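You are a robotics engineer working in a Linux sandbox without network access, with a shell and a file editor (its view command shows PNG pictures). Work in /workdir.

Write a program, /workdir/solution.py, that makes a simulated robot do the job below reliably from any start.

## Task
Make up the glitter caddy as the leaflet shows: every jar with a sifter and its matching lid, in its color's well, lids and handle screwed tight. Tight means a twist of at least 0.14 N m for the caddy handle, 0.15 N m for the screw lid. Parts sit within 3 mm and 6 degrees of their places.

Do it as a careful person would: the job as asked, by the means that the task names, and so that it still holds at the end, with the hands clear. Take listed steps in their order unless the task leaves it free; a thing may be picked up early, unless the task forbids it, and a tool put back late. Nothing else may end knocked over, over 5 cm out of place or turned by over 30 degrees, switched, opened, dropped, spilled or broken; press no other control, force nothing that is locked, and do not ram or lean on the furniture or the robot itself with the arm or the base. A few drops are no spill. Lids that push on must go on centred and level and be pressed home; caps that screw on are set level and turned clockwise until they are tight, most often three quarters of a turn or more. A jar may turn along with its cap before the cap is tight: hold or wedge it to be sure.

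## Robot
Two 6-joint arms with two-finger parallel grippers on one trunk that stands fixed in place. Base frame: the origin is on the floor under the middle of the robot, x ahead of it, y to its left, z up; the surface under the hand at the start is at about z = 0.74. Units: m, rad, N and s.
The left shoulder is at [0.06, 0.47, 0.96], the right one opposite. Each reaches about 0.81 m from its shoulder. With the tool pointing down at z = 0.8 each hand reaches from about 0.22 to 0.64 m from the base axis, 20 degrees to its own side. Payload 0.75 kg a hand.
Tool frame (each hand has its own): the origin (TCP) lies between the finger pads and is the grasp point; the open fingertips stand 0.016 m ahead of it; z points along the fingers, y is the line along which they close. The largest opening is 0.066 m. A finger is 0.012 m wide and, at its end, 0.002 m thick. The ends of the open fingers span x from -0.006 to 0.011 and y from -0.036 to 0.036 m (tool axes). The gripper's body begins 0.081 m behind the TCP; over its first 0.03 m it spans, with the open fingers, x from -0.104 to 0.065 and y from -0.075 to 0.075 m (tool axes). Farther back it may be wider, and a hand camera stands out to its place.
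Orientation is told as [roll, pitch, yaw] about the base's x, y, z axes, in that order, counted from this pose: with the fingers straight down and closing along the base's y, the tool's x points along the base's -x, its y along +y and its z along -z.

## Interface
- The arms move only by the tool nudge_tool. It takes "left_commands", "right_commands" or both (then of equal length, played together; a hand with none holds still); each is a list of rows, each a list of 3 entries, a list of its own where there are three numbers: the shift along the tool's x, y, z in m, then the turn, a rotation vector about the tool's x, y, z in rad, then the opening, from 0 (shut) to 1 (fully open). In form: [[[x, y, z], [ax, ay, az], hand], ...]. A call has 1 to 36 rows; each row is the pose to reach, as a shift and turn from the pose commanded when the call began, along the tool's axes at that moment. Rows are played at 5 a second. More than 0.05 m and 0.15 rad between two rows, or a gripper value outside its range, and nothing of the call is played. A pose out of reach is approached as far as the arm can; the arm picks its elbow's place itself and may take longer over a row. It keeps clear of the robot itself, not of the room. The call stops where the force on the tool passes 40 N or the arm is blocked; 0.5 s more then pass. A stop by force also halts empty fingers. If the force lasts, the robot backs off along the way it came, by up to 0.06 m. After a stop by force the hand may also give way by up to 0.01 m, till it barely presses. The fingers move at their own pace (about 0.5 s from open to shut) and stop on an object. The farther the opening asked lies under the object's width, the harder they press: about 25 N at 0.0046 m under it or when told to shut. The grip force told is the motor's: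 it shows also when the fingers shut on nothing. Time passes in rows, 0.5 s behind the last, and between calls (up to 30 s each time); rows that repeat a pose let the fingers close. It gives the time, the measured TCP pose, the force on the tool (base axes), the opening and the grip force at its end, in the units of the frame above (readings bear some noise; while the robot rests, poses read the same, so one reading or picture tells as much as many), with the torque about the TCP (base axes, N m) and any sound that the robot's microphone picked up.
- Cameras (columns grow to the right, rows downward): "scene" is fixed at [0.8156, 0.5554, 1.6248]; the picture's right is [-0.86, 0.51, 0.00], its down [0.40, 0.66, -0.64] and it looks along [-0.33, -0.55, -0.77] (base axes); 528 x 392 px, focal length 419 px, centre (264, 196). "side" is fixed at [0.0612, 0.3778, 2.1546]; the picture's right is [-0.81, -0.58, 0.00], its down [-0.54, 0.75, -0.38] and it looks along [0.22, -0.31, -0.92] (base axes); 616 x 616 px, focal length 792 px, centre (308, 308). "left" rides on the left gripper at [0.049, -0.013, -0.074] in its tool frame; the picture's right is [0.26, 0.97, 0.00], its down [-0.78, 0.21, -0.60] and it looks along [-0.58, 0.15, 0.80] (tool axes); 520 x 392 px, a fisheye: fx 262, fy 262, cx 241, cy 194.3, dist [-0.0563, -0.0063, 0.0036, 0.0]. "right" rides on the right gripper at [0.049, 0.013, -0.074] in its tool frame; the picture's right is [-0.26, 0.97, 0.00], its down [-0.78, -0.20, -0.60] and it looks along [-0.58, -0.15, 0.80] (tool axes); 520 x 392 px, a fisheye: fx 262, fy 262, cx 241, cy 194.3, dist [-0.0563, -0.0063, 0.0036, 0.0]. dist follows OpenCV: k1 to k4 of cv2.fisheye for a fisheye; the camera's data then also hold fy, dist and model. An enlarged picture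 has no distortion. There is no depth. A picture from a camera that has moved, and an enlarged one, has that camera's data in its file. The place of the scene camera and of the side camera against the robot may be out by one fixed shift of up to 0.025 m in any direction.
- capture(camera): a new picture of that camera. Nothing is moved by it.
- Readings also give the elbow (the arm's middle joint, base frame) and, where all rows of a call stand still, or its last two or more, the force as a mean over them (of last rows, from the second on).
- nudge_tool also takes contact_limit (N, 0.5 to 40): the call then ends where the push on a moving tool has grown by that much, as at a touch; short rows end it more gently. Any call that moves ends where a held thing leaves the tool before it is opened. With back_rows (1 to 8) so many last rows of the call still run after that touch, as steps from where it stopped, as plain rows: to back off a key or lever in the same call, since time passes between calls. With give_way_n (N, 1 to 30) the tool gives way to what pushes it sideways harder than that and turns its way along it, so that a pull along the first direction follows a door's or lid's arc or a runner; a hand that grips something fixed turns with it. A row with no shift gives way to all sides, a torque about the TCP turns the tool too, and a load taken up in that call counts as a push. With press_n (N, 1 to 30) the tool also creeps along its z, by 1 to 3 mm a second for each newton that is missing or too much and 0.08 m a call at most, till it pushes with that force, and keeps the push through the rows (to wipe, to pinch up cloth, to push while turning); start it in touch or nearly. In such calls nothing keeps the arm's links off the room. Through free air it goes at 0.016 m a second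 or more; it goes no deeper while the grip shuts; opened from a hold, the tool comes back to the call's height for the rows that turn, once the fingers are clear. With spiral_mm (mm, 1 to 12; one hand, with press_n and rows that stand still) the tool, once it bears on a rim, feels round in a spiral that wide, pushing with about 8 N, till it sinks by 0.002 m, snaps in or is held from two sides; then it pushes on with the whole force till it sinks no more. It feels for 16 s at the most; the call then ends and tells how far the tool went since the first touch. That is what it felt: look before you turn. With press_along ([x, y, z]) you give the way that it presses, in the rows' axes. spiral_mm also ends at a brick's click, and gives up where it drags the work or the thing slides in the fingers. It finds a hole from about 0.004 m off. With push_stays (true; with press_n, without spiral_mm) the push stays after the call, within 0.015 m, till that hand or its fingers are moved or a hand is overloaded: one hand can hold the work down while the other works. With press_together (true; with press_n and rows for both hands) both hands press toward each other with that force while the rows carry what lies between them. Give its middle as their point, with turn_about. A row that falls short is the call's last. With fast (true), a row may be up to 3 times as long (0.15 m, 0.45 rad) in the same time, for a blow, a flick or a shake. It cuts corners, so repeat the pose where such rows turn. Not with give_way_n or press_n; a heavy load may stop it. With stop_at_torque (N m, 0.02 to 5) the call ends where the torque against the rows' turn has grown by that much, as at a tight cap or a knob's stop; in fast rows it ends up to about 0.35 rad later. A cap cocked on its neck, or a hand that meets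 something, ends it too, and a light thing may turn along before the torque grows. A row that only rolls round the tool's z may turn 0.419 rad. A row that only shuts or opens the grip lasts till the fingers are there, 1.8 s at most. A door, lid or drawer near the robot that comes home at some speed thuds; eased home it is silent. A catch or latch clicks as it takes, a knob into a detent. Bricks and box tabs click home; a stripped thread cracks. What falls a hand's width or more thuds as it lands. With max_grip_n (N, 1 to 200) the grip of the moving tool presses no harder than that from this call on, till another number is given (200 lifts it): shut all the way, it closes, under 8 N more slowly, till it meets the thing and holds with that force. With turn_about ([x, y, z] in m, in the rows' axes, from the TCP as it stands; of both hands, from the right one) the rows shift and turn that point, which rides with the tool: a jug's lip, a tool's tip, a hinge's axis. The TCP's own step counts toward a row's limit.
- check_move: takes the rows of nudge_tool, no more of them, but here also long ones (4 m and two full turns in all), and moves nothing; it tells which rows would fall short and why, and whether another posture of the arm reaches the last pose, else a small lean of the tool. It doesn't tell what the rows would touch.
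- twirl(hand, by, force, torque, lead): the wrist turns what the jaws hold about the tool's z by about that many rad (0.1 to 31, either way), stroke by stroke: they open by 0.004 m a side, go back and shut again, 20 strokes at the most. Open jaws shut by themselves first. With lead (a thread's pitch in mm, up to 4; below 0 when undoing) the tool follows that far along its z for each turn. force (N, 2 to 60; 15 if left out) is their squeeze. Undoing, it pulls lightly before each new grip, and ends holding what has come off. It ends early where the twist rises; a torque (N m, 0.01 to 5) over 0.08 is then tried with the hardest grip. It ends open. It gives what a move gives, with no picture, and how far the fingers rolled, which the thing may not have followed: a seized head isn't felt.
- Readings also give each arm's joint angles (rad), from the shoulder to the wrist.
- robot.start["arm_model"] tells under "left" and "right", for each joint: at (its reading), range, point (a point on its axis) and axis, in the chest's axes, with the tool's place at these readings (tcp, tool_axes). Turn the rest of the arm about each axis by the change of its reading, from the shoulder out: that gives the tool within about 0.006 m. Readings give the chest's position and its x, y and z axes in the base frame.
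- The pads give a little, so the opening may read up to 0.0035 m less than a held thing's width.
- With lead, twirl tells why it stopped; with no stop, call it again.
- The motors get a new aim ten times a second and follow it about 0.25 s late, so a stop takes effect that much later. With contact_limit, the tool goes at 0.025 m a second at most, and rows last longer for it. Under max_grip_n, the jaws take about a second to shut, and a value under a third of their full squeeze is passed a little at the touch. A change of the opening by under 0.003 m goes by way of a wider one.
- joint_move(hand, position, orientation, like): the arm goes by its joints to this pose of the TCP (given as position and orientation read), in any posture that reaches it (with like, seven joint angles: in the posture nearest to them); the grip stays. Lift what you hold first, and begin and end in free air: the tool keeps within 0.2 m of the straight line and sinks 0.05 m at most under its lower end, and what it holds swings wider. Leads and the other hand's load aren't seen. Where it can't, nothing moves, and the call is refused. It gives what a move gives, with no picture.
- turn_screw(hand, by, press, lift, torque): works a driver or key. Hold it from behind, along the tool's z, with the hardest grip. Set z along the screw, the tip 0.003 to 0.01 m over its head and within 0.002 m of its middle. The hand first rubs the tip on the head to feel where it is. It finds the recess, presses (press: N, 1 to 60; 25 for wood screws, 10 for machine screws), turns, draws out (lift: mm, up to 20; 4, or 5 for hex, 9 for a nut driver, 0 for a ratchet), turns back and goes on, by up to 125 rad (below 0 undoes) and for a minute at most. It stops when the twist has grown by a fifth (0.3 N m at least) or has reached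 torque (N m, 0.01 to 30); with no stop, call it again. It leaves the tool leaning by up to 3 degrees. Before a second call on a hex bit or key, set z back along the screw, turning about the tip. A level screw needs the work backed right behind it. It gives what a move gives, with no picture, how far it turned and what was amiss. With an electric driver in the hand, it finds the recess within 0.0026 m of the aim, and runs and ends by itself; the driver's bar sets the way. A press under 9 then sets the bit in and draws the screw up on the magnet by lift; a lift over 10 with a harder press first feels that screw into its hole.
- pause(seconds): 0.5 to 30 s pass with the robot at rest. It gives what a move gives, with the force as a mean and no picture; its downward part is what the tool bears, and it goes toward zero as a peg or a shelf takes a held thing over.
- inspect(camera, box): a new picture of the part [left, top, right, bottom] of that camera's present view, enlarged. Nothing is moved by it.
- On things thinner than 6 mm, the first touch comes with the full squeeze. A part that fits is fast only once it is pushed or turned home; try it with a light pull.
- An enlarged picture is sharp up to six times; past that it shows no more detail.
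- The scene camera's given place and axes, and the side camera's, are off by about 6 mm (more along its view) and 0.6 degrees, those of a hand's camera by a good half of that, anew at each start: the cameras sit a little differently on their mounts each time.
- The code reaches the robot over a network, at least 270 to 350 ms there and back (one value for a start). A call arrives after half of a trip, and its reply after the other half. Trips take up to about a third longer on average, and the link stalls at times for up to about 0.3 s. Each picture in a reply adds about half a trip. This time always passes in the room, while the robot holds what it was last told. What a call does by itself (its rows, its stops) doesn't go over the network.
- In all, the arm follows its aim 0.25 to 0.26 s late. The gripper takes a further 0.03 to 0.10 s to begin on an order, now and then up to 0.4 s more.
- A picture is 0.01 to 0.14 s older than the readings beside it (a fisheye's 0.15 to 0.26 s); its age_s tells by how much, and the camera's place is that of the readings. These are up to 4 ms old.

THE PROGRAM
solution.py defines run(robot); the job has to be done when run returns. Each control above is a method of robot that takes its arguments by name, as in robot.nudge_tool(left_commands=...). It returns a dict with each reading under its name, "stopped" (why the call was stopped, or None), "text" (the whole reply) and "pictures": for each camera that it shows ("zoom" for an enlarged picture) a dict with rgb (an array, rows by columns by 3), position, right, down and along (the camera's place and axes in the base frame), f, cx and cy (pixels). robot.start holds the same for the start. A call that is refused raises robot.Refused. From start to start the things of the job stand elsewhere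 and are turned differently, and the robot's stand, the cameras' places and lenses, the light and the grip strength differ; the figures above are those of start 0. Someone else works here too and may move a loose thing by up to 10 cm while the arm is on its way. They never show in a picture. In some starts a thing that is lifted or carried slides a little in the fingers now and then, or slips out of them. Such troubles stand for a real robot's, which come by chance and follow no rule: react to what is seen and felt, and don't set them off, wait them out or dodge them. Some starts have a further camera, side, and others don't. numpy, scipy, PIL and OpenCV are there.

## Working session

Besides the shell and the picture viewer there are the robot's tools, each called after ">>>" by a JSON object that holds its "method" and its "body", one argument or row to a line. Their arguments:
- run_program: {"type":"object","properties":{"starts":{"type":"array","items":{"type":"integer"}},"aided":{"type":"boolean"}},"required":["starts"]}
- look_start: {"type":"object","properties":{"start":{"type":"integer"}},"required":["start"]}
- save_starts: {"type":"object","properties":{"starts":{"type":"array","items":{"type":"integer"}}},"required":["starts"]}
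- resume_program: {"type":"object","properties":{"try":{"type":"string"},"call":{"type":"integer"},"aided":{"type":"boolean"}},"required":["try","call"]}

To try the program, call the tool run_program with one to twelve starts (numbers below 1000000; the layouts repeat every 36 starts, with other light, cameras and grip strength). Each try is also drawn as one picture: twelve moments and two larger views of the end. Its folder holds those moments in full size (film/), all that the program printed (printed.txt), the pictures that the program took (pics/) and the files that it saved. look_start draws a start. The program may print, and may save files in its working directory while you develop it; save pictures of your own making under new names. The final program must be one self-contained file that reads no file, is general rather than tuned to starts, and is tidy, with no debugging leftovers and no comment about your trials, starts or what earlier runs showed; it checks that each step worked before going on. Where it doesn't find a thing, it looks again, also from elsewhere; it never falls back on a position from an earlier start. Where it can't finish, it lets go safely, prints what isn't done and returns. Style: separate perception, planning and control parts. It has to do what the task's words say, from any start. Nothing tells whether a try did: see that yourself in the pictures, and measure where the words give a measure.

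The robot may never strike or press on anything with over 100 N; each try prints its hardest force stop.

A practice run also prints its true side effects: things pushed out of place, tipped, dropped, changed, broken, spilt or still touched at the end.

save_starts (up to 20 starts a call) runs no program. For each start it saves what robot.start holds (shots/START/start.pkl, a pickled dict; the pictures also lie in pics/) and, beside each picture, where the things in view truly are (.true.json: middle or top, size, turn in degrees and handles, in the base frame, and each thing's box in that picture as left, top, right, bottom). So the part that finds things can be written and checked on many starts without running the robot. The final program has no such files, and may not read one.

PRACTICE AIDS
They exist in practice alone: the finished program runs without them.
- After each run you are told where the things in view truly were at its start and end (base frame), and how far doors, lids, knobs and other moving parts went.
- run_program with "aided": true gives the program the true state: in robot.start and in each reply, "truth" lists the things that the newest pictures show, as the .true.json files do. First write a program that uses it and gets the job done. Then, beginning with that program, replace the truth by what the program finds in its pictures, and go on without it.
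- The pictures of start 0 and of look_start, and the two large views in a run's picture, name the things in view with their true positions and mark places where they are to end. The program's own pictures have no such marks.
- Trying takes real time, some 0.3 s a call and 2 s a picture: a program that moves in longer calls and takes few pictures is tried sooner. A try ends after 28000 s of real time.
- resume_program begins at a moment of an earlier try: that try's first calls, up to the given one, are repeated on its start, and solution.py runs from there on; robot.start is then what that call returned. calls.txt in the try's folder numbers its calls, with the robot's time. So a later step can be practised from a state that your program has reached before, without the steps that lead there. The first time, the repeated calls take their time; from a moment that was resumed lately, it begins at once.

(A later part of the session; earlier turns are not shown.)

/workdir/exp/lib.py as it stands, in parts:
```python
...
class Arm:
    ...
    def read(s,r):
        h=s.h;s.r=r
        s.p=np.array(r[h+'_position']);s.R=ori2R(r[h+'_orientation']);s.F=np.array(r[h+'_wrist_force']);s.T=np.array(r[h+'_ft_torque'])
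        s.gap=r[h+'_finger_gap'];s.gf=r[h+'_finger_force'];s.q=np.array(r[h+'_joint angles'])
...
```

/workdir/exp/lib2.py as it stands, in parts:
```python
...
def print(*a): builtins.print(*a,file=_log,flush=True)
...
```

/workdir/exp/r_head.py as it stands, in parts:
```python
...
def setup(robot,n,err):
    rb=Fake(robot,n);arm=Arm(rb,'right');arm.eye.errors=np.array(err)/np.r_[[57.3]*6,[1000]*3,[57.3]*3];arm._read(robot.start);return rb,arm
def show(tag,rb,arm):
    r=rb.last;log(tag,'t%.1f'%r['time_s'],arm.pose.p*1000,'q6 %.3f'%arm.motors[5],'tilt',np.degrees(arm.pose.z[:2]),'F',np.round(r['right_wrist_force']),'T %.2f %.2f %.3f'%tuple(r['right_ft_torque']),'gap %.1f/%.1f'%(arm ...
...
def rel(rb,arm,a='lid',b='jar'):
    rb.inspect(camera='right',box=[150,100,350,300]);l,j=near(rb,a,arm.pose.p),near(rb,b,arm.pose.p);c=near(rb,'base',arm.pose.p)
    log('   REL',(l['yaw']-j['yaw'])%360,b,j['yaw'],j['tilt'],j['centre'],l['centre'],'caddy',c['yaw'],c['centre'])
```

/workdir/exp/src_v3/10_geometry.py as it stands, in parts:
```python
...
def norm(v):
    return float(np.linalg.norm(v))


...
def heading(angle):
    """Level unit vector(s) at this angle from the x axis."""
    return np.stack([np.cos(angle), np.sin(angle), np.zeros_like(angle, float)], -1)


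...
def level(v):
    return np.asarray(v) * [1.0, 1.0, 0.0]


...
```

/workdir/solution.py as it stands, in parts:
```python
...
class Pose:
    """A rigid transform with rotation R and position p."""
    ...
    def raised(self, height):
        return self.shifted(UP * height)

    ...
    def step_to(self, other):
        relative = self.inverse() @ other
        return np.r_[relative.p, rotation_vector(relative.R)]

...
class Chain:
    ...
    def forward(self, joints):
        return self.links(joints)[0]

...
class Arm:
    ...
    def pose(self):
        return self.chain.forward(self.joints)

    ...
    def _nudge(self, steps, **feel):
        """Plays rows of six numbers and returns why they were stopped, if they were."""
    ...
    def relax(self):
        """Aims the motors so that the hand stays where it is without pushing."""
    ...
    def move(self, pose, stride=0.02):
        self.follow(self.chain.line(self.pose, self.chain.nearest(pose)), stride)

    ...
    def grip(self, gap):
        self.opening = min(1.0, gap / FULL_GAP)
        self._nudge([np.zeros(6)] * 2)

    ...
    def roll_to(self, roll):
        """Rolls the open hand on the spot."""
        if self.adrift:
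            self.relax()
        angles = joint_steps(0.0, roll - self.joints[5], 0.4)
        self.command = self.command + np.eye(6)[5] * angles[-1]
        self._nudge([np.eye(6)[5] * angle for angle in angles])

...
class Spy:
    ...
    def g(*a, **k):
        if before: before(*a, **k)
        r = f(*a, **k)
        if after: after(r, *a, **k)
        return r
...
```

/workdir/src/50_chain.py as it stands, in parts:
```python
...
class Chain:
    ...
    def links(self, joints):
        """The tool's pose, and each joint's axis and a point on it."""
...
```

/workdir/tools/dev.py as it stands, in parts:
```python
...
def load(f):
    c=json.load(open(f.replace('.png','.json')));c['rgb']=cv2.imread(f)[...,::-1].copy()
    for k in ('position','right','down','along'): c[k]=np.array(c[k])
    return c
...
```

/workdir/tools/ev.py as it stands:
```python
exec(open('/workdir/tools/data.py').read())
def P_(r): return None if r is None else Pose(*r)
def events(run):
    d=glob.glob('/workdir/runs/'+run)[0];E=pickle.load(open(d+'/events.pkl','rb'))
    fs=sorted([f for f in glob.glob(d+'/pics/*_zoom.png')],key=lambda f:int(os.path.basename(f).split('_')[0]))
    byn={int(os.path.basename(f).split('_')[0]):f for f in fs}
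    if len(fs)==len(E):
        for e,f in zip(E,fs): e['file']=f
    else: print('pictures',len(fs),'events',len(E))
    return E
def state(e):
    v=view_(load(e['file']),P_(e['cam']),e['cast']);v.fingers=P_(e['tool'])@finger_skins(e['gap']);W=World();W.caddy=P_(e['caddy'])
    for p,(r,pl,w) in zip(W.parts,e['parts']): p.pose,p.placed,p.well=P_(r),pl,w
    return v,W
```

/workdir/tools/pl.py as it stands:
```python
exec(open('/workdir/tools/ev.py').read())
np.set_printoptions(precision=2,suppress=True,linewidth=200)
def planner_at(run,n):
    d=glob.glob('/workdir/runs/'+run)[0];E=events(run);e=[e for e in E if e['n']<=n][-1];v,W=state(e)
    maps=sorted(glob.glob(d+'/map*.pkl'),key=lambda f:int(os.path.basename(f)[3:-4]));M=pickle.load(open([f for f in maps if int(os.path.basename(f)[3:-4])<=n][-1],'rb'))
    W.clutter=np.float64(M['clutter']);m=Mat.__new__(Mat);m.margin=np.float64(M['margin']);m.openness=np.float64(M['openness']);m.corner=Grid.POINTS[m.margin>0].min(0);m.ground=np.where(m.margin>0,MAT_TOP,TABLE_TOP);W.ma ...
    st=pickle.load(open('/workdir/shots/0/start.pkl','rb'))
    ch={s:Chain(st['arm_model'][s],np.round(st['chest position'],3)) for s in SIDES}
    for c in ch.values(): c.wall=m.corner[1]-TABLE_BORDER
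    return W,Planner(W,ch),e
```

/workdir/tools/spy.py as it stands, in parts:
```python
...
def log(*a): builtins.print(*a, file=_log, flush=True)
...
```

```bash
cd /workdir && grep -n "press" runs/034_start33/log.txt | head -5 | cut -c1-200; grep "^CAL" runs/034_start33/log.txt | cut -c1-300; grep "press" runs/034_start33/log.txt | tail -3 | cut -c1-200
```

```text
664:  #452 nudge r 36 {'press': 4.0, 'stop_': 0.12} t806 [394.8 -13.1 822.3] q6 2.26 F [-2 -2  7] Tz -0.01 gap 44.4/34  
674:  #460 nudge r 36 {'press': 4.0, 'stop_': 0.12} t827 [392.5 -15.9 819.9] q6 2.16 F [ 0 -1  8] Tz 0.03 gap 43.0/32  
676:  #462 nudge r 19 {'press': 21.0, 'stop_': np.float64(0.2)} t832 [393.8 -15.  819.5] q6 2.30 F [1 2 4] Tz -0.03 gap 43.2/33 stopped in row 11 (right hand): the torque grew by the amount asked; the
721:  #494 nudge r 36 {'press': 4.0, 'stop_': 0.12} t894 [438.2 -72.9 823. ] q6 2.14 F [6 5 9] Tz 0.06 gap 43.0/32  
732:  #503 nudge r 36 {'press': 4.0, 'stop_': 0.12} t917 [439.4 -73.  820.8] q6 2.15 F [6 6 8] Tz 0.11 gap 43.2/33  
CAL [481.9   4.7 767.8] ax[0. 0.] misses [0.8 0.4 0.4 0.4 0.5 0.1 0.3 0.6 0.2 0.2 0.2 0.2] [ 0.9 -0.1  0.3 -0.8 -2.7  2.   1.7  0.1  3.2  0.2 -0.  -0. ] [-0.3  0.4 -0.5  2.2  1.2 -0.4  1.2 -1.2  3.9  0.1 -0.2 -0.2]
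  #855 nudge r 36 {'press': 4.0, 'stop_': 0.12} t1638 [378.  -74.1 877.6] q6 2.15 F [1 0 9] Tz 0.01 gap 32.2/33  
  #864 nudge r 36 {'press': 4.0, 'stop_': 0.12} t1660 [378.5 -74.5 874.7] q6 1.68 F [0 2 3] Tz -0.21 gap 32.2/33 stopped in row 34 (right hand): the torque grew by the amount asked; the commanded pose
  #866 nudge r 36 {'press': 8.0, 'stop_': np.float64(0.2)} t1665 [378.6 -74.4 874.5] q6 1.75 F [0 1 4] Tz -0.15 gap 32.2/33 stopped in row 12 (right hand): the torque grew by the amount asked; the com
```

```bash
cd /workdir && cat > exp/e12.py <<'EOF'

def run(robot):
    rb,arm=setup(robot,33,[0.9,-0.1,0.3,-0.8,-2.7,2.,1.7,0.1,3.2,0.2,0,0])
    def tw(angle,pace,press,T,still=3):
        arm.relax();q=arm.motors[5]
        arm._nudge([np.r_[0,0,0,0,0,a] for a in np.r_[np.zeros(still),np.arange(pace,angle,pace)]],press_n=press,stop_at_torque=T)
        show('tw p%.0f T%.3f dq %.3f'%(press,T,arm.motors[5]-q),rb,arm)
    def regrip(z):
        arm.relax();p=arm.pose;arm.grip(.056);arm.roll_to(-2.6);g=Pose(arm.pose.R,[*p.p[:2],z]);arm.move(g.raised(.008));arm.move(g,.01);arm.grip(0)
    rel(rb,arm)
    for p,T in ((4,.02),(4,.04),(21,.02),(21,.04)): tw(.15,.015,p,T,6)
    rel(rb,arm);regrip(.824)
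    for p,T in ((21,.03),(21,.05),(21,.07),(4,.03)): tw(.3,.03,p,T,6)
    rel(rb,arm);regrip(.823)
    tw(4.8,.145,4,.12);rel(rb,arm)
    tw(.5,.03,21,.205);rel(rb,arm)
    for T in (.06,.1,.13,.16,.19,.22):
        tw(-.2,-.008,21,T,6);rel(rb,arm)
EOF
cat src/*.py exp/r_head.py exp/e12.py > solution.py
```

```text
(no output)
```

>>> {"method": "resume_program", "body": {
  "try": "034_start33",
  "call": 452,
  "aided": true
}}

```text
start 33: the program ran to its end; ended at 902 s after 55 calls; force stops 0; side effects: caddy jar purple is still touched; picture: runs/035_start33/film.png
truly, at the start (base frame, m): caddy base middle [0.486, 0.0, 0.765], turned -90.0 degrees; sifter middle [0.465, 0.129, 0.756], turned 89.0 degrees; sealed glitter jar middle [0.524, 0.409, 0.776], turned 58.0 degrees; sifter middle [0.449, -0.147, 0.756], turned 83.0 degrees; sealed glitter jar middle [0.467, 0.484, 0.768], turned -82.0 degrees; sifter middle [0.3, -0.298, 0.756], turned 132.0 degrees; sealed glitter jar middle [0.326, 0.444, 0.773], turned -131.0 degrees; sifter middle [0.278, -0.085, 0.753], turned -14.0 degrees; sealed glitter jar middle [0.473, 0.211, 0.776], turned 159.0 degrees; sifter middle [0.589, -0.157, 0.756], turned -129.0 degrees; sealed glitter jar middle [0.27, 0.278, 0.773], turned -79.0 degrees; caddy handle middle [0.647, -0.363, 0.794], turned -110.0 degrees; screw lid middle [0.347, -0.435, 0.758], turned -62.0 degrees; screw lid middle [0.585, -0.267, 0.759], turned 73.0 degrees; screw lid middle [0.327, -0.221, 0.759], turned -131.0 degrees; screw lid middle [0.536, -0.412, 0.759], turned -1.0 degrees
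truly, at the end (base frame, m): caddy base middle [0.445, 0.034, 0.765], turned 33.0 degrees; sifter middle [0.447, -0.034, 0.812], turned 143.0 degrees; sealed glitter jar middle [0.412, 0.082, 0.782], turned -10.0 degrees; sifter middle [0.353, 0.004, 0.798], turned -95.0 degrees; sealed glitter jar middle [0.38, 0.011, 0.786], turned 43.0 degrees; sifter middle [0.412, 0.083, 0.812], turned -128.0 degrees; sealed glitter jar middle [0.446, -0.034, 0.782], turned -151.0 degrees; sifter middle [0.507, 0.008, 0.812], turned 59.0 degrees; sealed glitter jar middle [0.506, 0.007, 0.782], turned -114.0 degrees; sifter middle [0.49, 0.08, 0.812], turned -20.0 degrees; sealed glitter jar middle [0.488, 0.079, 0.783], turned 16.0 degrees; caddy handle middle [0.648, -0.363, 0.794], turned -110.0 degrees; screw lid middle [0.347, -0.435, 0.758], turned -62.0 degrees; screw lid middle [0.353, 0.004, 0.799], turned 139.0 degrees; screw lid middle [0.327, -0.221, 0.759], turned -131.0 degrees; screw lid middle [0.536, -0.412, 0.759], turned -1.0 degrees
```

```bash
cd /workdir; cat $(ls -d runs/* | tail -1)/log.txt | cut -c1-220
```

```text
   REL 125.0 jar -147.0 1 [0.392, -0.018, 0.782] [0.393, -0.018, 0.813] caddy -89.0 [0.379, -0.079, 0.765]
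tw p4 T0.020 dq 0.118 t813.2 [394.9 -10.4 786.8] q6 2.386 tilt [-0.8  0.9] F [-1. -1.  1.] T 0.13 -0.12 -0.030 gap 66.0/0.1 stopped in row 16 (right hand): the torque grew by the amount asked; t
tw p4 T0.040 dq -0.010 t816.6 [397.   -7.3 786.5] q6 2.376 tilt [-0.2  1.8] F [-3. -4.  3.] T 0.11 -0.04 0.000 gap 66.0/0.1 stopped in row 7 (right hand): the torque grew by the amount asked; th
tw p21 T0.020 dq -0.004 t819.2 [397.5  -6.1 787. ] q6 2.375 tilt [-0.1  2.1] F [-5. -7.  1.] T 0.19 -0.10 -0.010 gap 66.0/0.1 stopped in row 4 (right hand): the torque grew by the amount asked; th
tw p21 T0.040 dq -0.010 t821.6 [398.9  -4.  787. ] q6 2.365 tilt [0.3 2.8] F [1. 1. 0.] T 0.17 -0.12 -0.020 gap 66.0/0.2 stopped in row 3 (right hand): the torque grew by the amount asked; th
   REL 125.0 jar -147.0 0 [0.392, -0.018, 0.782] [0.392, -0.018, 0.813] caddy -89.0 [0.379, -0.079, 0.765]
tw p21 T0.030 dq -0.001 t836.4 [402.   -1.9 809.1] q6 -2.584 tilt [1.5 5. ] F [ 4.  4. -1.] T 0.21 -0.10 -0.010 gap 0.0/26.2 stopped in row 5 (right hand): the held thing left the tool; the comma
tw p21 T0.050 dq 0.292 t842.2 [413.5   4.4 786.5] q6 -2.292 tilt [3.2 6.8] F [-10. -16.  23.] T -0.06 0.09 0.030 gap 0.0/25.8 
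tw p21 T0.070 dq 0.300 t848.5 [422.3  15.8 786.3] q6 -1.992 tilt [5.  9.1] F [-10. -13.  22.] T 0.22 -0.03 0.010 gap 0.0/25.9 
tw p4 T0.030 dq 0.291 t854.4 [426.   20.2 786.5] q6 -1.703 tilt [ 5.7 10.1] F [-5. -7.  6.] T -0.12 -0.02 0.050 gap 0.0/25.8 
   REL 133.0 jar 46.0 21 [0.376, 0.005, 0.787] [0.365, 0.004, 0.816] caddy 34.0 [0.439, 0.028, 0.765]
tw p4 T0.120 dq 4.791 t875.5 [436.   33.4 786.7] q6 2.154 tilt [ 7.3 12.2] F [ -8. -10.   6.] T 0.21 -0.17 -0.020 gap 0.0/25.5 
   REL 165.0 jar -10.0 0 [0.41, 0.079, 0.782] [0.352, 0.001, 0.81] caddy 34.0 [0.442, 0.031, 0.765]
tw p21 T0.205 dq 0.484 t881.8 [448.8  50.4 786.6] q6 2.639 tilt [ 9.5 14.7] F [ -6. -11.  21.] T -0.15 0.00 0.060 gap 0.0/26.1 
   REL 102.0 jar 37.0 0 [0.487, 0.076, 0.782] [0.352, 0.002, 0.799] caddy 34.0 [0.444, 0.033, 0.765]
tw p21 T0.060 dq -0.024 t886.8 [459.8  66.5 786.6] q6 2.614 tilt [11.2 16.9] F [-3. -7. 20.] T 0.00 -0.07 0.020 gap 0.0/26.0 
   REL 105.0 jar 34.0 0 [0.488, 0.079, 0.782] [0.353, 0.003, 0.799] caddy 33.0 [0.444, 0.034, 0.765]
tw p21 T0.100 dq -0.001 t889.8 [459.   71.4 786.7] q6 2.613 tilt [11.3 17.4] F [-7. -8.  4.] T -0.18 0.04 0.020 gap 0.0/24.8 
   REL 108.0 jar 31.0 4 [0.488, 0.08, 0.783] [0.353, 0.003, 0.799] caddy 33.0 [0.444, 0.034, 0.765]
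tw p21 T0.130 dq 0.000 t892.6 [457.9  73.6 787.2] q6 2.614 tilt [11.3 17.6] F [-10. -12.   3.] T -0.20 0.03 0.000 gap 0.0/25.6 
   REL 113.0 jar 26.0 2 [0.487, 0.08, 0.783] [0.353, 0.003, 0.799] caddy 33.0 [0.445, 0.034, 0.765]
tw p21 T0.160 dq -0.000 t895.6 [458.1  76.3 790.5] q6 2.613 tilt [11.7 18.1] F [0. 0. 2.] T -0.17 0.07 0.020 gap 0.0/25.9 
   REL 118.0 jar 21.0 3 [0.488, 0.08, 0.783] [0.353, 0.004, 0.799] caddy 33.0 [0.445, 0.034, 0.765]
tw p21 T0.190 dq -0.000 t898.5 [458.4  76.6 789.3] q6 2.613 tilt [11.7 18.2] F [ -9. -11.   2.] T -0.05 0.02 0.030 gap 0.0/26.0 
   REL 121.0 jar 18.0 2 [0.488, 0.079, 0.783] [0.353, 0.004, 0.799] caddy 33.0 [0.445, 0.034, 0.765]
tw p21 T0.220 dq 0.002 t901.2 [458.9  77.9 792. ] q6 2.615 tilt [12.  18.4] F [ -8. -12.   2.] T -0.08 -0.01 0.010 gap 0.0/25.4 
   REL 123.0 jar 16.0 2 [0.488, 0.079, 0.783] [0.353, 0.004, 0.799] caddy 33.0 [0.445, 0.034, 0.765]
```

```bash
cd /workdir && sed -i 's/^    def tw(/    arm.opening=0.0\n    def tw(/' exp/e12.py; cat src/*.py exp/r_head.py exp/e12.py > solution.py
```

```text
(no output)
```

>>> {"method": "resume_program", "body": {
  "try": "034_start33",
  "call": 452,
  "aided": true
}}

```text
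start 33: the program ran to its end; ended at 911 s after 55 calls; force stops 0; side effects: none; picture: runs/036_start33/film.png
truly, at the start (base frame, m): caddy base middle [0.486, 0.0, 0.765], turned -90.0 degrees; sifter middle [0.465, 0.129, 0.756], turned 89.0 degrees; sealed glitter jar middle [0.524, 0.409, 0.776], turned 58.0 degrees; sifter middle [0.449, -0.147, 0.756], turned 83.0 degrees; sealed glitter jar middle [0.467, 0.484, 0.768], turned -82.0 degrees; sifter middle [0.3, -0.298, 0.756], turned 132.0 degrees; sealed glitter jar middle [0.326, 0.444, 0.773], turned -131.0 degrees; sifter middle [0.278, -0.085, 0.753], turned -14.0 degrees; sealed glitter jar middle [0.473, 0.211, 0.776], turned 159.0 degrees; sifter middle [0.589, -0.157, 0.756], turned -129.0 degrees; sealed glitter jar middle [0.27, 0.278, 0.773], turned -79.0 degrees; caddy handle middle [0.647, -0.363, 0.794], turned -110.0 degrees; screw lid middle [0.347, -0.435, 0.758], turned -62.0 degrees; screw lid middle [0.585, -0.267, 0.759], turned 73.0 degrees; screw lid middle [0.327, -0.221, 0.759], turned -131.0 degrees; screw lid middle [0.536, -0.412, 0.759], turned -1.0 degrees
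truly, at the end (base frame, m): caddy base middle [0.377, -0.083, 0.765], turned -88.0 degrees; sifter middle [0.318, -0.049, 0.812], turned 74.0 degrees; sealed glitter jar middle [0.434, -0.082, 0.782], turned -108.0 degrees; sealed glitter jar middle [0.447, -0.022, 0.783], turned 7.0 degrees; sifter middle [0.434, -0.081, 0.812], turned 145.0 degrees; sealed glitter jar middle [0.318, -0.048, 0.782], turned 141.0 degrees; sifter middle [0.321, -0.123, 0.812], turned -61.0 degrees; sealed glitter jar middle [0.322, -0.122, 0.782], turned 126.0 degrees; sealed glitter jar middle [0.392, -0.142, 0.782], turned -79.0 degrees; caddy handle middle [0.648, -0.363, 0.794], turned -110.0 degrees; screw lid middle [0.347, -0.435, 0.758], turned -62.0 degrees; screw lid middle [0.468, -0.002, 0.773], turned -51.0 degrees; screw lid middle [0.327, -0.221, 0.759], turned -131.0 degrees; screw lid middle [0.536, -0.412, 0.759], turned -1.0 degrees; screw lid middle [0.481, -0.337, 0.759], turned -67.0 degrees; glitter board middle [0.45, 0.0, 0.753], turned -90.0 degrees
```

```bash
cd /workdir; cat $(ls -d runs/* | tail -1)/log.txt | cut -c1-180
```

```text
   REL 125.0 jar -147.0 1 [0.392, -0.018, 0.782] [0.393, -0.018, 0.813] caddy -89.0 [0.379, -0.079, 0.765]
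tw p4 T0.020 dq 0.141 t814.2 [395.2 -12.6 822.8] q6 2.410 tilt [-1.1  0.1] F [ -9. -11.   3.] T 0.19 -0.18 0.020 gap 44.4/33.2 
tw p4 T0.040 dq 0.139 t820.9 [396.  -12.8 822.4] q6 2.552 tilt [-1.   0.5] F [5. 6. 9.] T -0.31 0.16 0.070 gap 44.4/32.6 
tw p21 T0.020 dq 0.148 t827.5 [397.9  -7.7 822.5] q6 2.700 tilt [0.2 2.3] F [-6. -9. 22.] T -0.10 0.07 0.040 gap 44.4/33.3 
tw p21 T0.040 dq 0.146 t833.6 [402.9   4.9 820.7] q6 2.845 tilt [2.6 5.7] F [-3. -4. 21.] T -0.05 0.10 0.000 gap 43.2/29.5 
   REL 88.0 jar -149.0 23 [0.396, -0.011, 0.787] [0.401, 0.0, 0.815] caddy -89.0 [0.38, -0.078, 0.765]
tw p21 T0.030 dq 0.288 t851.6 [410.7  16.1 786.5] q6 -2.339 tilt [4.6 8.2] F [-6. -9. 21.] T -0.23 0.16 0.070 gap 0.0/25.1 
tw p21 T0.050 dq 0.212 t856.8 [417.1  33.5 764.6] q6 -2.127 tilt [ 5.9 10.5] F [-1. -0.  2.] T 0.12 -0.15 0.010 gap 0.0/24.7 stopped in row 15 (right hand): the torque grew by the 
tw p21 T0.070 dq 0.304 t863.5 [422.7  41.7 764.3] q6 -1.827 tilt [ 6.8 11.6] F [-6. -9. 20.] T -0.23 0.32 0.060 gap 0.0/24.5 
tw p4 T0.030 dq 0.291 t870.3 [426.3  46.1 764.7] q6 -1.535 tilt [ 7.4 12.4] F [-4. -6.  6.] T -0.08 -0.03 0.080 gap 0.0/24.3 
   REL 299.0 jar 10.0 112 [0.448, -0.02, 0.784] [0.468, -0.001, 0.773] caddy -90.0 [0.38, -0.077, 0.765]
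tw p4 T0.120 dq 4.784 t890.3 [439.6  64.7 764.6] q6 2.161 tilt [ 8.8 14.2] F [6. 7. 9.] T -0.19 0.15 0.020 gap 0.0/25.0 
   REL 302.0 jar 7.0 110 [0.447, -0.022, 0.783] [0.468, -0.002, 0.773] caddy -88.0 [0.377, -0.083, 0.765]
tw p21 T0.205 dq -0.001 t893.1 [440.8  66.3 764.7] q6 2.159 tilt [ 8.9 14.6] F [-10. -14.   4.] T -0.15 0.07 0.010 gap 0.0/25.0 
   REL 302.0 jar 7.0 110 [0.447, -0.022, 0.783] [0.468, -0.002, 0.773] caddy -88.0 [0.377, -0.083, 0.765]
tw p21 T0.060 dq 0.001 t896.0 [442.8  69.1 767.3] q6 2.161 tilt [ 9.5 15.3] F [1. 1. 2.] T -0.17 0.09 0.010 gap 0.0/24.9 
   REL 302.0 jar 7.0 110 [0.447, -0.022, 0.783] [0.468, -0.002, 0.773] caddy -88.0 [0.377, -0.083, 0.765]
tw p21 T0.100 dq 0.000 t898.8 [443.   69.2 765.5] q6 2.161 tilt [ 9.6 15.4] F [-3. -4.  1.] T -0.20 0.10 -0.030 gap 0.0/25.0 
   REL 302.0 jar 7.0 110 [0.447, -0.022, 0.783] [0.468, -0.002, 0.773] caddy -88.0 [0.377, -0.083, 0.765]
tw p21 T0.130 dq 0.000 t901.5 [443.2  69.6 765.8] q6 2.162 tilt [ 9.7 15.6] F [ -8. -11.   2.] T -0.20 0.15 0.010 gap 0.0/24.9 
   REL 302.0 jar 7.0 110 [0.447, -0.022, 0.783] [0.468, -0.002, 0.773] caddy -88.0 [0.377, -0.083, 0.765]
tw p21 T0.160 dq -0.003 t904.4 [444.6  71.8 767.5] q6 2.159 tilt [10.1 16.1] F [-0. -0.  2.] T -0.19 0.14 0.010 gap 0.0/24.4 
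   REL 302.0 jar 7.0 110 [0.447, -0.022, 0.783] [0.468, -0.002, 0.773] caddy -88.0 [0.377, -0.083, 0.765]
tw p21 T0.190 dq -0.002 t907.2 [445.   72.3 766.7] q6 2.160 tilt [10.1 16.2] F [-8. -9.  2.] T -0.18 0.15 -0.020 gap 0.0/25.0 
   REL 302.0 jar 7.0 110 [0.447, -0.022, 0.783] [0.468, -0.002, 0.773] caddy -88.0 [0.377, -0.083, 0.765]
tw p21 T0.220 dq -0.003 t910.0 [446.4  74.1 768.7] q6 2.159 tilt [10.5 16.7] F [0. 1. 1.] T -0.20 0.07 0.010 gap 0.0/25.3 
   REL 302.0 jar 7.0 110 [0.447, -0.022, 0.783] [0.468, -0.002, 0.773] caddy -88.0 [0.377, -0.083, 0.765]
```

```bash
cd /workdir && cat > /tmp/t.py <<'EOF'
exec(open('/workdir/tools/pl.py').read())
import re
W,P,e=planner_at('034_start0',300)
for run in ['034_start0','034_start5','034_start33','034_start13','029_start4','029_start23']:
    F={}
    for l in open('runs/%s/log.txt'%run):
        m=re.match(r'  #(\d+) nudge .* F \[(.*?)\]',l)
        if m and 'stopped' not in l: F[int(m.group(1))]=np.array([float(x) for x in m.group(2).split()])
    R=[]
    for m in pickle.load(open('runs/%s/moves.pkl'%run,'rb')):
        if m[0] in F and not m[7] and m[1]=='right' and m[5] is not None and np.abs(m[6]-m[5]).max()<.06:
            c=P.chains[m[1]];t,ax,pv=c.links(m[6]);J=np.cross(ax,t.p-pv)
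            R.append(np.r_[J@F[m[0]],m[6]-m[5],norm(level(pv[3]-pv[0])),(pv[2]-pv[0])@heading(m[6][0]),norm(level(t.p-pv[0]))])
    R=np.array(R);o=[]
    for i in (0,1,2,3,4):
        A=np.c_[R[:,i],R[:,12:],np.ones(len(R))];x=np.linalg.lstsq(A,R[:,6+i],rcond=None)[0];o.append('K%d %.0f (res %.2f deg, tau sd %.1f)'%(i+1,1/x[0],np.degrees(np.std(A@x-R[:,6+i])),R[:,i].std()))
    print(run,len(R),*o)
EOF
python /tmp/t.py
```

```text
034_start0 351 K1 1505 (res 0.15 deg, tau sd 0.4) K2 258 (res 0.58 deg, tau sd 1.4) K3 388 (res 0.32 deg, tau sd 2.0) K4 -8859 (res 0.18 deg, tau sd 0.1) K5 -11095 (res 0.30 deg, tau sd 1.3)
034_start5 592 K1 1215 (res 0.13 deg, tau sd 0.3) K2 364 (res 0.67 deg, tau sd 1.6) K3 382 (res 0.31 deg, tau sd 2.3) K4 -455 (res 0.21 deg, tau sd 0.1) K5 -3079 (res 0.26 deg, tau sd 1.6)
034_start33 627 K1 2283 (res 0.15 deg, tau sd 0.4) K2 401 (res 0.69 deg, tau sd 1.7) K3 362 (res 0.40 deg, tau sd 2.3) K4 1536 (res 0.23 deg, tau sd 0.2) K5 -1553 (res 0.33 deg, tau sd 1.6)
034_start13 395 K1 5395 (res 0.14 deg, tau sd 0.3) K2 744 (res 0.64 deg, tau sd 1.4) K3 394 (res 0.28 deg, tau sd 2.4) K4 -229 (res 0.19 deg, tau sd 0.1) K5 -3168 (res 0.27 deg, tau sd 1.7)
029_start4 659 K1 465 (res 0.17 deg, tau sd 0.4) K2 227 (res 0.55 deg, tau sd 1.5) K3 333 (res 0.28 deg, tau sd 1.9) K4 5375 (res 0.19 deg, tau sd 0.1) K5 -2252 (res 0.26 deg, tau sd 1.2)
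029_start23 424 K1 757 (res 0.15 deg, tau sd 0.4) K2 251 (res 0.63 deg, tau sd 1.6) K3 381 (res 0.27 deg, tau sd 2.1) K4 203 (res 0.20 deg, tau sd 0.2) K5 -5435 (res 0.28 deg, tau sd 1.4)
```

```bash
cd /workdir && cat > exp/e13.py <<'EOF'

def run(robot):
    rb,arm=setup(robot,33,[0.9,-0.1,0.3,-0.8,-2.7,2.,1.7,0.1,3.2,0.2,0,0])
    arm.opening=0.0
    np.set_printoptions(precision=2)
    def go(cmd,n=3):
        aim=arm.chain.forward(arm.command)
        steps=[aim.step_to(arm.chain.forward(c)) for c in list(np.linspace(arm.command,cmd,n+1)[1:])+[cmd]*2];arm.command=cmd;arm._nudge(steps)
        t,ax,pv=arm.chain.links(arm.motors);r=rb.last
        tau=np.cross(ax,t.p-pv)@r['right_wrist_force']+ax@r['right_ft_torque']
        log('lag',np.degrees(arm.motors-cmd),'tau',tau,'F',np.round(r['right_wrist_force'],1),'d',(t.p-p0)*1000)
    for K2,K3 in ((300,300),(200,300),(300,150),(200,120)):
        arm.relax();c0=arm.command.copy();t,ax,pv=arm.chain.links(arm.motors);p0=t.p;lev=np.cross(ax,t.p-pv)[:,2];log('K',K2,K3,lev)
        for F in (5,10,15,20,10,0):
            go(c0-lev*F/np.array([1e9,K2,K3,1e9,1e9,1e9]))
            if norm(arm.chain.forward(arm.motors).p-p0)>.006: go(c0);break
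        rel(rb,arm)
EOF
cat src/*.py exp/r_head.py exp/e13.py > solution.py
```

```text
(no output)
```

>>> {"method": "resume_program", "body": {
  "try": "034_start33",
  "call": 452,
  "aided": true
}}

```text
start 33: the program ran to its end; ended at 857 s after 32 calls; force stops 0; side effects: caddy lid gold is still touched; picture: runs/037_start33/film.png
truly, at the start (base frame, m): caddy base middle [0.486, 0.0, 0.765], turned -90.0 degrees; sifter middle [0.465, 0.129, 0.756], turned 89.0 degrees; sealed glitter jar middle [0.524, 0.409, 0.776], turned 58.0 degrees; sifter middle [0.449, -0.147, 0.756], turned 83.0 degrees; sealed glitter jar middle [0.467, 0.484, 0.768], turned -82.0 degrees; sifter middle [0.3, -0.298, 0.756], turned 132.0 degrees; sealed glitter jar middle [0.326, 0.444, 0.773], turned -131.0 degrees; sifter middle [0.278, -0.085, 0.753], turned -14.0 degrees; sealed glitter jar middle [0.473, 0.211, 0.776], turned 159.0 degrees; sifter middle [0.589, -0.157, 0.756], turned -129.0 degrees; sealed glitter jar middle [0.27, 0.278, 0.773], turned -79.0 degrees; caddy handle middle [0.647, -0.363, 0.794], turned -110.0 degrees; screw lid middle [0.347, -0.435, 0.758], turned -62.0 degrees; screw lid middle [0.585, -0.267, 0.759], turned 73.0 degrees; screw lid middle [0.327, -0.221, 0.759], turned -131.0 degrees; screw lid middle [0.536, -0.412, 0.759], turned -1.0 degrees
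truly, at the end (base frame, m): caddy base middle [0.379, -0.079, 0.765], turned -89.0 degrees; sifter middle [0.322, -0.042, 0.812], turned 73.0 degrees; sealed glitter jar middle [0.436, -0.078, 0.782], turned -107.0 degrees; sealed glitter jar middle [0.39, -0.021, 0.785], turned -146.0 degrees; sifter middle [0.436, -0.078, 0.812], turned 146.0 degrees; sealed glitter jar middle [0.322, -0.042, 0.782], turned 141.0 degrees; sifter middle [0.325, -0.116, 0.812], turned -62.0 degrees; sealed glitter jar middle [0.325, -0.116, 0.782], turned 126.0 degrees; sifter middle [0.394, -0.136, 0.812], turned -114.0 degrees; sealed glitter jar middle [0.394, -0.136, 0.782], turned -81.0 degrees; caddy handle middle [0.647, -0.363, 0.794], turned -110.0 degrees; screw lid middle [0.347, -0.435, 0.758], turned -62.0 degrees; screw lid middle [0.391, -0.021, 0.816], turned -22.0 degrees; screw lid middle [0.327, -0.221, 0.759], turned -131.0 degrees; screw lid middle [0.536, -0.412, 0.759], turned -1.0 degrees; screw lid middle [0.481, -0.337, 0.759], turned -67.0 degrees
```

```bash
cd /workdir; cat $(ls -d runs/* | tail -1)/log.txt | cut -c1-180
```

```text
K 300 300 [ 0.   -0.56 -0.28  0.01  0.01  0.  ]
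lag [-0.02  0.98 -0.24 -0.02  0.54  0.22] tau [ 0.47  0.7   1.89  0.11  1.56 -0.02] F [-5.5 -6.   0.6] d [-0.5 -0.9  0.2]
lag [-0.03  0.29 -0.16 -0.    0.1   0.18] tau [-0.14 -6.59 -5.16 -0.05 -1.68 -0.01] F [6.2 7.8 9.7] d [-0.3 -0.7 -0.1]
lag [-0.01 -0.4  -0.12 -0.07 -0.21  0.2 ] tau [-0.49 -4.92 -1.49 -0.2   0.93  0.  ] F [-2.9 -5.3  9.6] d [-0.2 -0.7 -0.1]
lag [-0.01 -0.97 -0.3  -0.07 -0.26  0.2 ] tau [-0.07 -9.58 -6.16 -0.02 -1.26 -0.01] F [ 4.   5.1 15.3] d [-0.3 -0.8 -0.2]
lag [-0.03  0.18  0.05  0.01 -0.08  0.17] tau [ 0.2  -1.11  1.27  0.03  1.71 -0.02] F [-6.5 -8.1  3.8] d [-0.3 -0.8 -0.1]
lag [-0.03  1.32  0.46  0.01 -0.01  0.17] tau [ 0.12  0.03 -0.89  0.01 -0.95 -0.01] F [ 2.6  3.8 -1.2] d [-0.2 -0.6 -0.1]
   REL 125.0 jar -147.0 1 [0.392, -0.018, 0.782] [0.392, -0.018, 0.813] caddy -89.0 [0.379, -0.079, 0.765]
K 200 300 [ 0.   -0.56 -0.28  0.01  0.01  0.  ]
lag [ 0.02  0.44  0.33 -0.07 -0.32 -0.01] tau [ 0.23 -3.6  -2.78  0.05 -0.94 -0.02] F [2.6 4.1 5.2] d [ 0.  -0.1 -0.2]
lag [ 0.02 -0.4   0.15 -0.06 -0.37 -0.01] tau [-0.27 -4.18 -0.64 -0.21  1.37 -0.05] F [-4.7 -7.2  8.8] d [-0.1 -0.2 -0.3]
lag [ 0.03 -1.22  0.03 -0.06 -0.49 -0.  ] tau [ -0.18 -11.15  -6.94  -0.05  -1.09   0.03] F [ 4.4  5.4 18.4] d [-0.3 -0.3 -0.8]
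lag [ 0.03 -1.99 -0.23 -0.03 -0.48 -0.01] tau [ -0.01 -11.64  -5.27   0.02   0.64   0.  ] F [-2.4 -3.2 21.1] d [-0.5 -0.3 -1.1]
lag [ 0.03 -0.13 -0.23  0.02  0.05 -0.12] tau [ 0.06 -3.18  0.07 -0.05  1.54 -0.04] F [-5.9 -7.8  7.2] d [-0.6 -0.2 -0.9]
lag [ 0.05  1.45  0.31 -0.04 -0.04  0.03] tau [-0.3  -0.96 -2.76 -0.1  -2.24  0.01] F [ 7.7  9.4 -0.9] d [-0.4  0.  -0.8]
   REL 125.0 jar -147.0 1 [0.392, -0.018, 0.782] [0.392, -0.018, 0.813] caddy -89.0 [0.379, -0.079, 0.765]
K 300 150 [ 0.   -0.56 -0.28  0.01  0.01  0.  ]
lag [-0.04  0.54  0.41  0.1  -0.48 -0.1 ] tau [-0.03 -3.73 -3.18 -0.06 -1.24 -0.02] F [4.1 5.3 5.1] d [-0.3 -0.4  0.1]
lag [-0.02  0.03 -0.18  0.01 -0.38 -0.06] tau [ 0.02 -4.81 -2.77 -0.04 -0.47 -0.01] F [0.4 0.6 7.7] d [-0.3 -0.6  0.1]
lag [-0.04 -0.73 -0.26  0.04 -0.56 -0.1 ] tau [-0.12 -7.44 -3.99 -0.12 -0.29  0.02] F [ 0.3  0.1 12.6] d [-0.8 -1.4  0.1]
lag [-0.01 -1.14 -1.02 -0.06 -0.22 -0.14] tau [-0.27 -9.06 -3.66 -0.35  0.82 -0.01] F [-3.2 -5.1 16.7] d [-1.  -1.8  0.1]
lag [-0.02  0.01 -0.13 -0.04  0.   -0.26] tau [-0.59 -5.88 -4.47 -0.22 -1.36  0.01] F [5.6 5.7 8.8] d [-1.1 -1.9  0.2]
lag [-0.06  1.12  0.83  0.09 -0.06 -0.22] tau [-0.1   0.12 -1.16 -0.05 -1.15  0.01] F [ 4.2  5.3 -1.5] d [-0.8 -1.4  0.2]
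   REL 124.0 jar -146.0 1 [0.391, -0.02, 0.782] [0.391, -0.02, 0.813] caddy -89.0 [0.379, -0.079, 0.765]
K 200 120 [ 0.   -0.56 -0.28  0.01  0.01  0.  ]
lag [-0.01  0.54 -0.3  -0.   -0.02 -0.04] tau [ 0.1  -2.27 -0.62 -0.02  0.44 -0.  ] F [-2.1 -2.5  4.4] d [-0.4 -0.7  0.2]
lag [ 0.01 -0.5  -0.51 -0.07 -0.33 -0.01] tau [ 0.06 -9.67 -7.47  0.   -2.46 -0.01] F [ 7.7 10.4 14.1] d [-0.7 -1.1  0.2]
lag [ 0.01 -1.62 -0.53 -0.06 -0.81 -0.15] tau [ -0.23 -13.2   -8.53  -0.05  -1.81   0.03] F [ 5.4  6.6 21. ] d [-1.  -1.6  0.1]
lag [ 0.04 -2.35 -1.24 -0.15 -0.75 -0.1 ] tau [ -0.26 -15.78  -9.65  -0.03  -1.55   0.05] F [ 4.9  5.9 25.9] d [-1.1 -1.7 -0.3]
lag [ 0.02 -0.5  -0.38 -0.09 -0.29 -0.11] tau [-0.01 -5.23 -1.47 -0.04  1.05  0.04] F [-4.2 -5.5 10.3] d [-1.1 -1.7 -0.4]
lag [-0.    1.18  0.16 -0.02  0.5  -0.12] tau [-0.08  2.24  3.49 -0.13  2.26 -0.04] F [ -7.4 -10.2  -1.4] d [-0.7 -1.1  2.8]
   REL 124.0 jar -146.0 0 [0.39, -0.021, 0.785] [0.391, -0.021, 0.816] caddy -89.0 [0.379, -0.079, 0.765]
```

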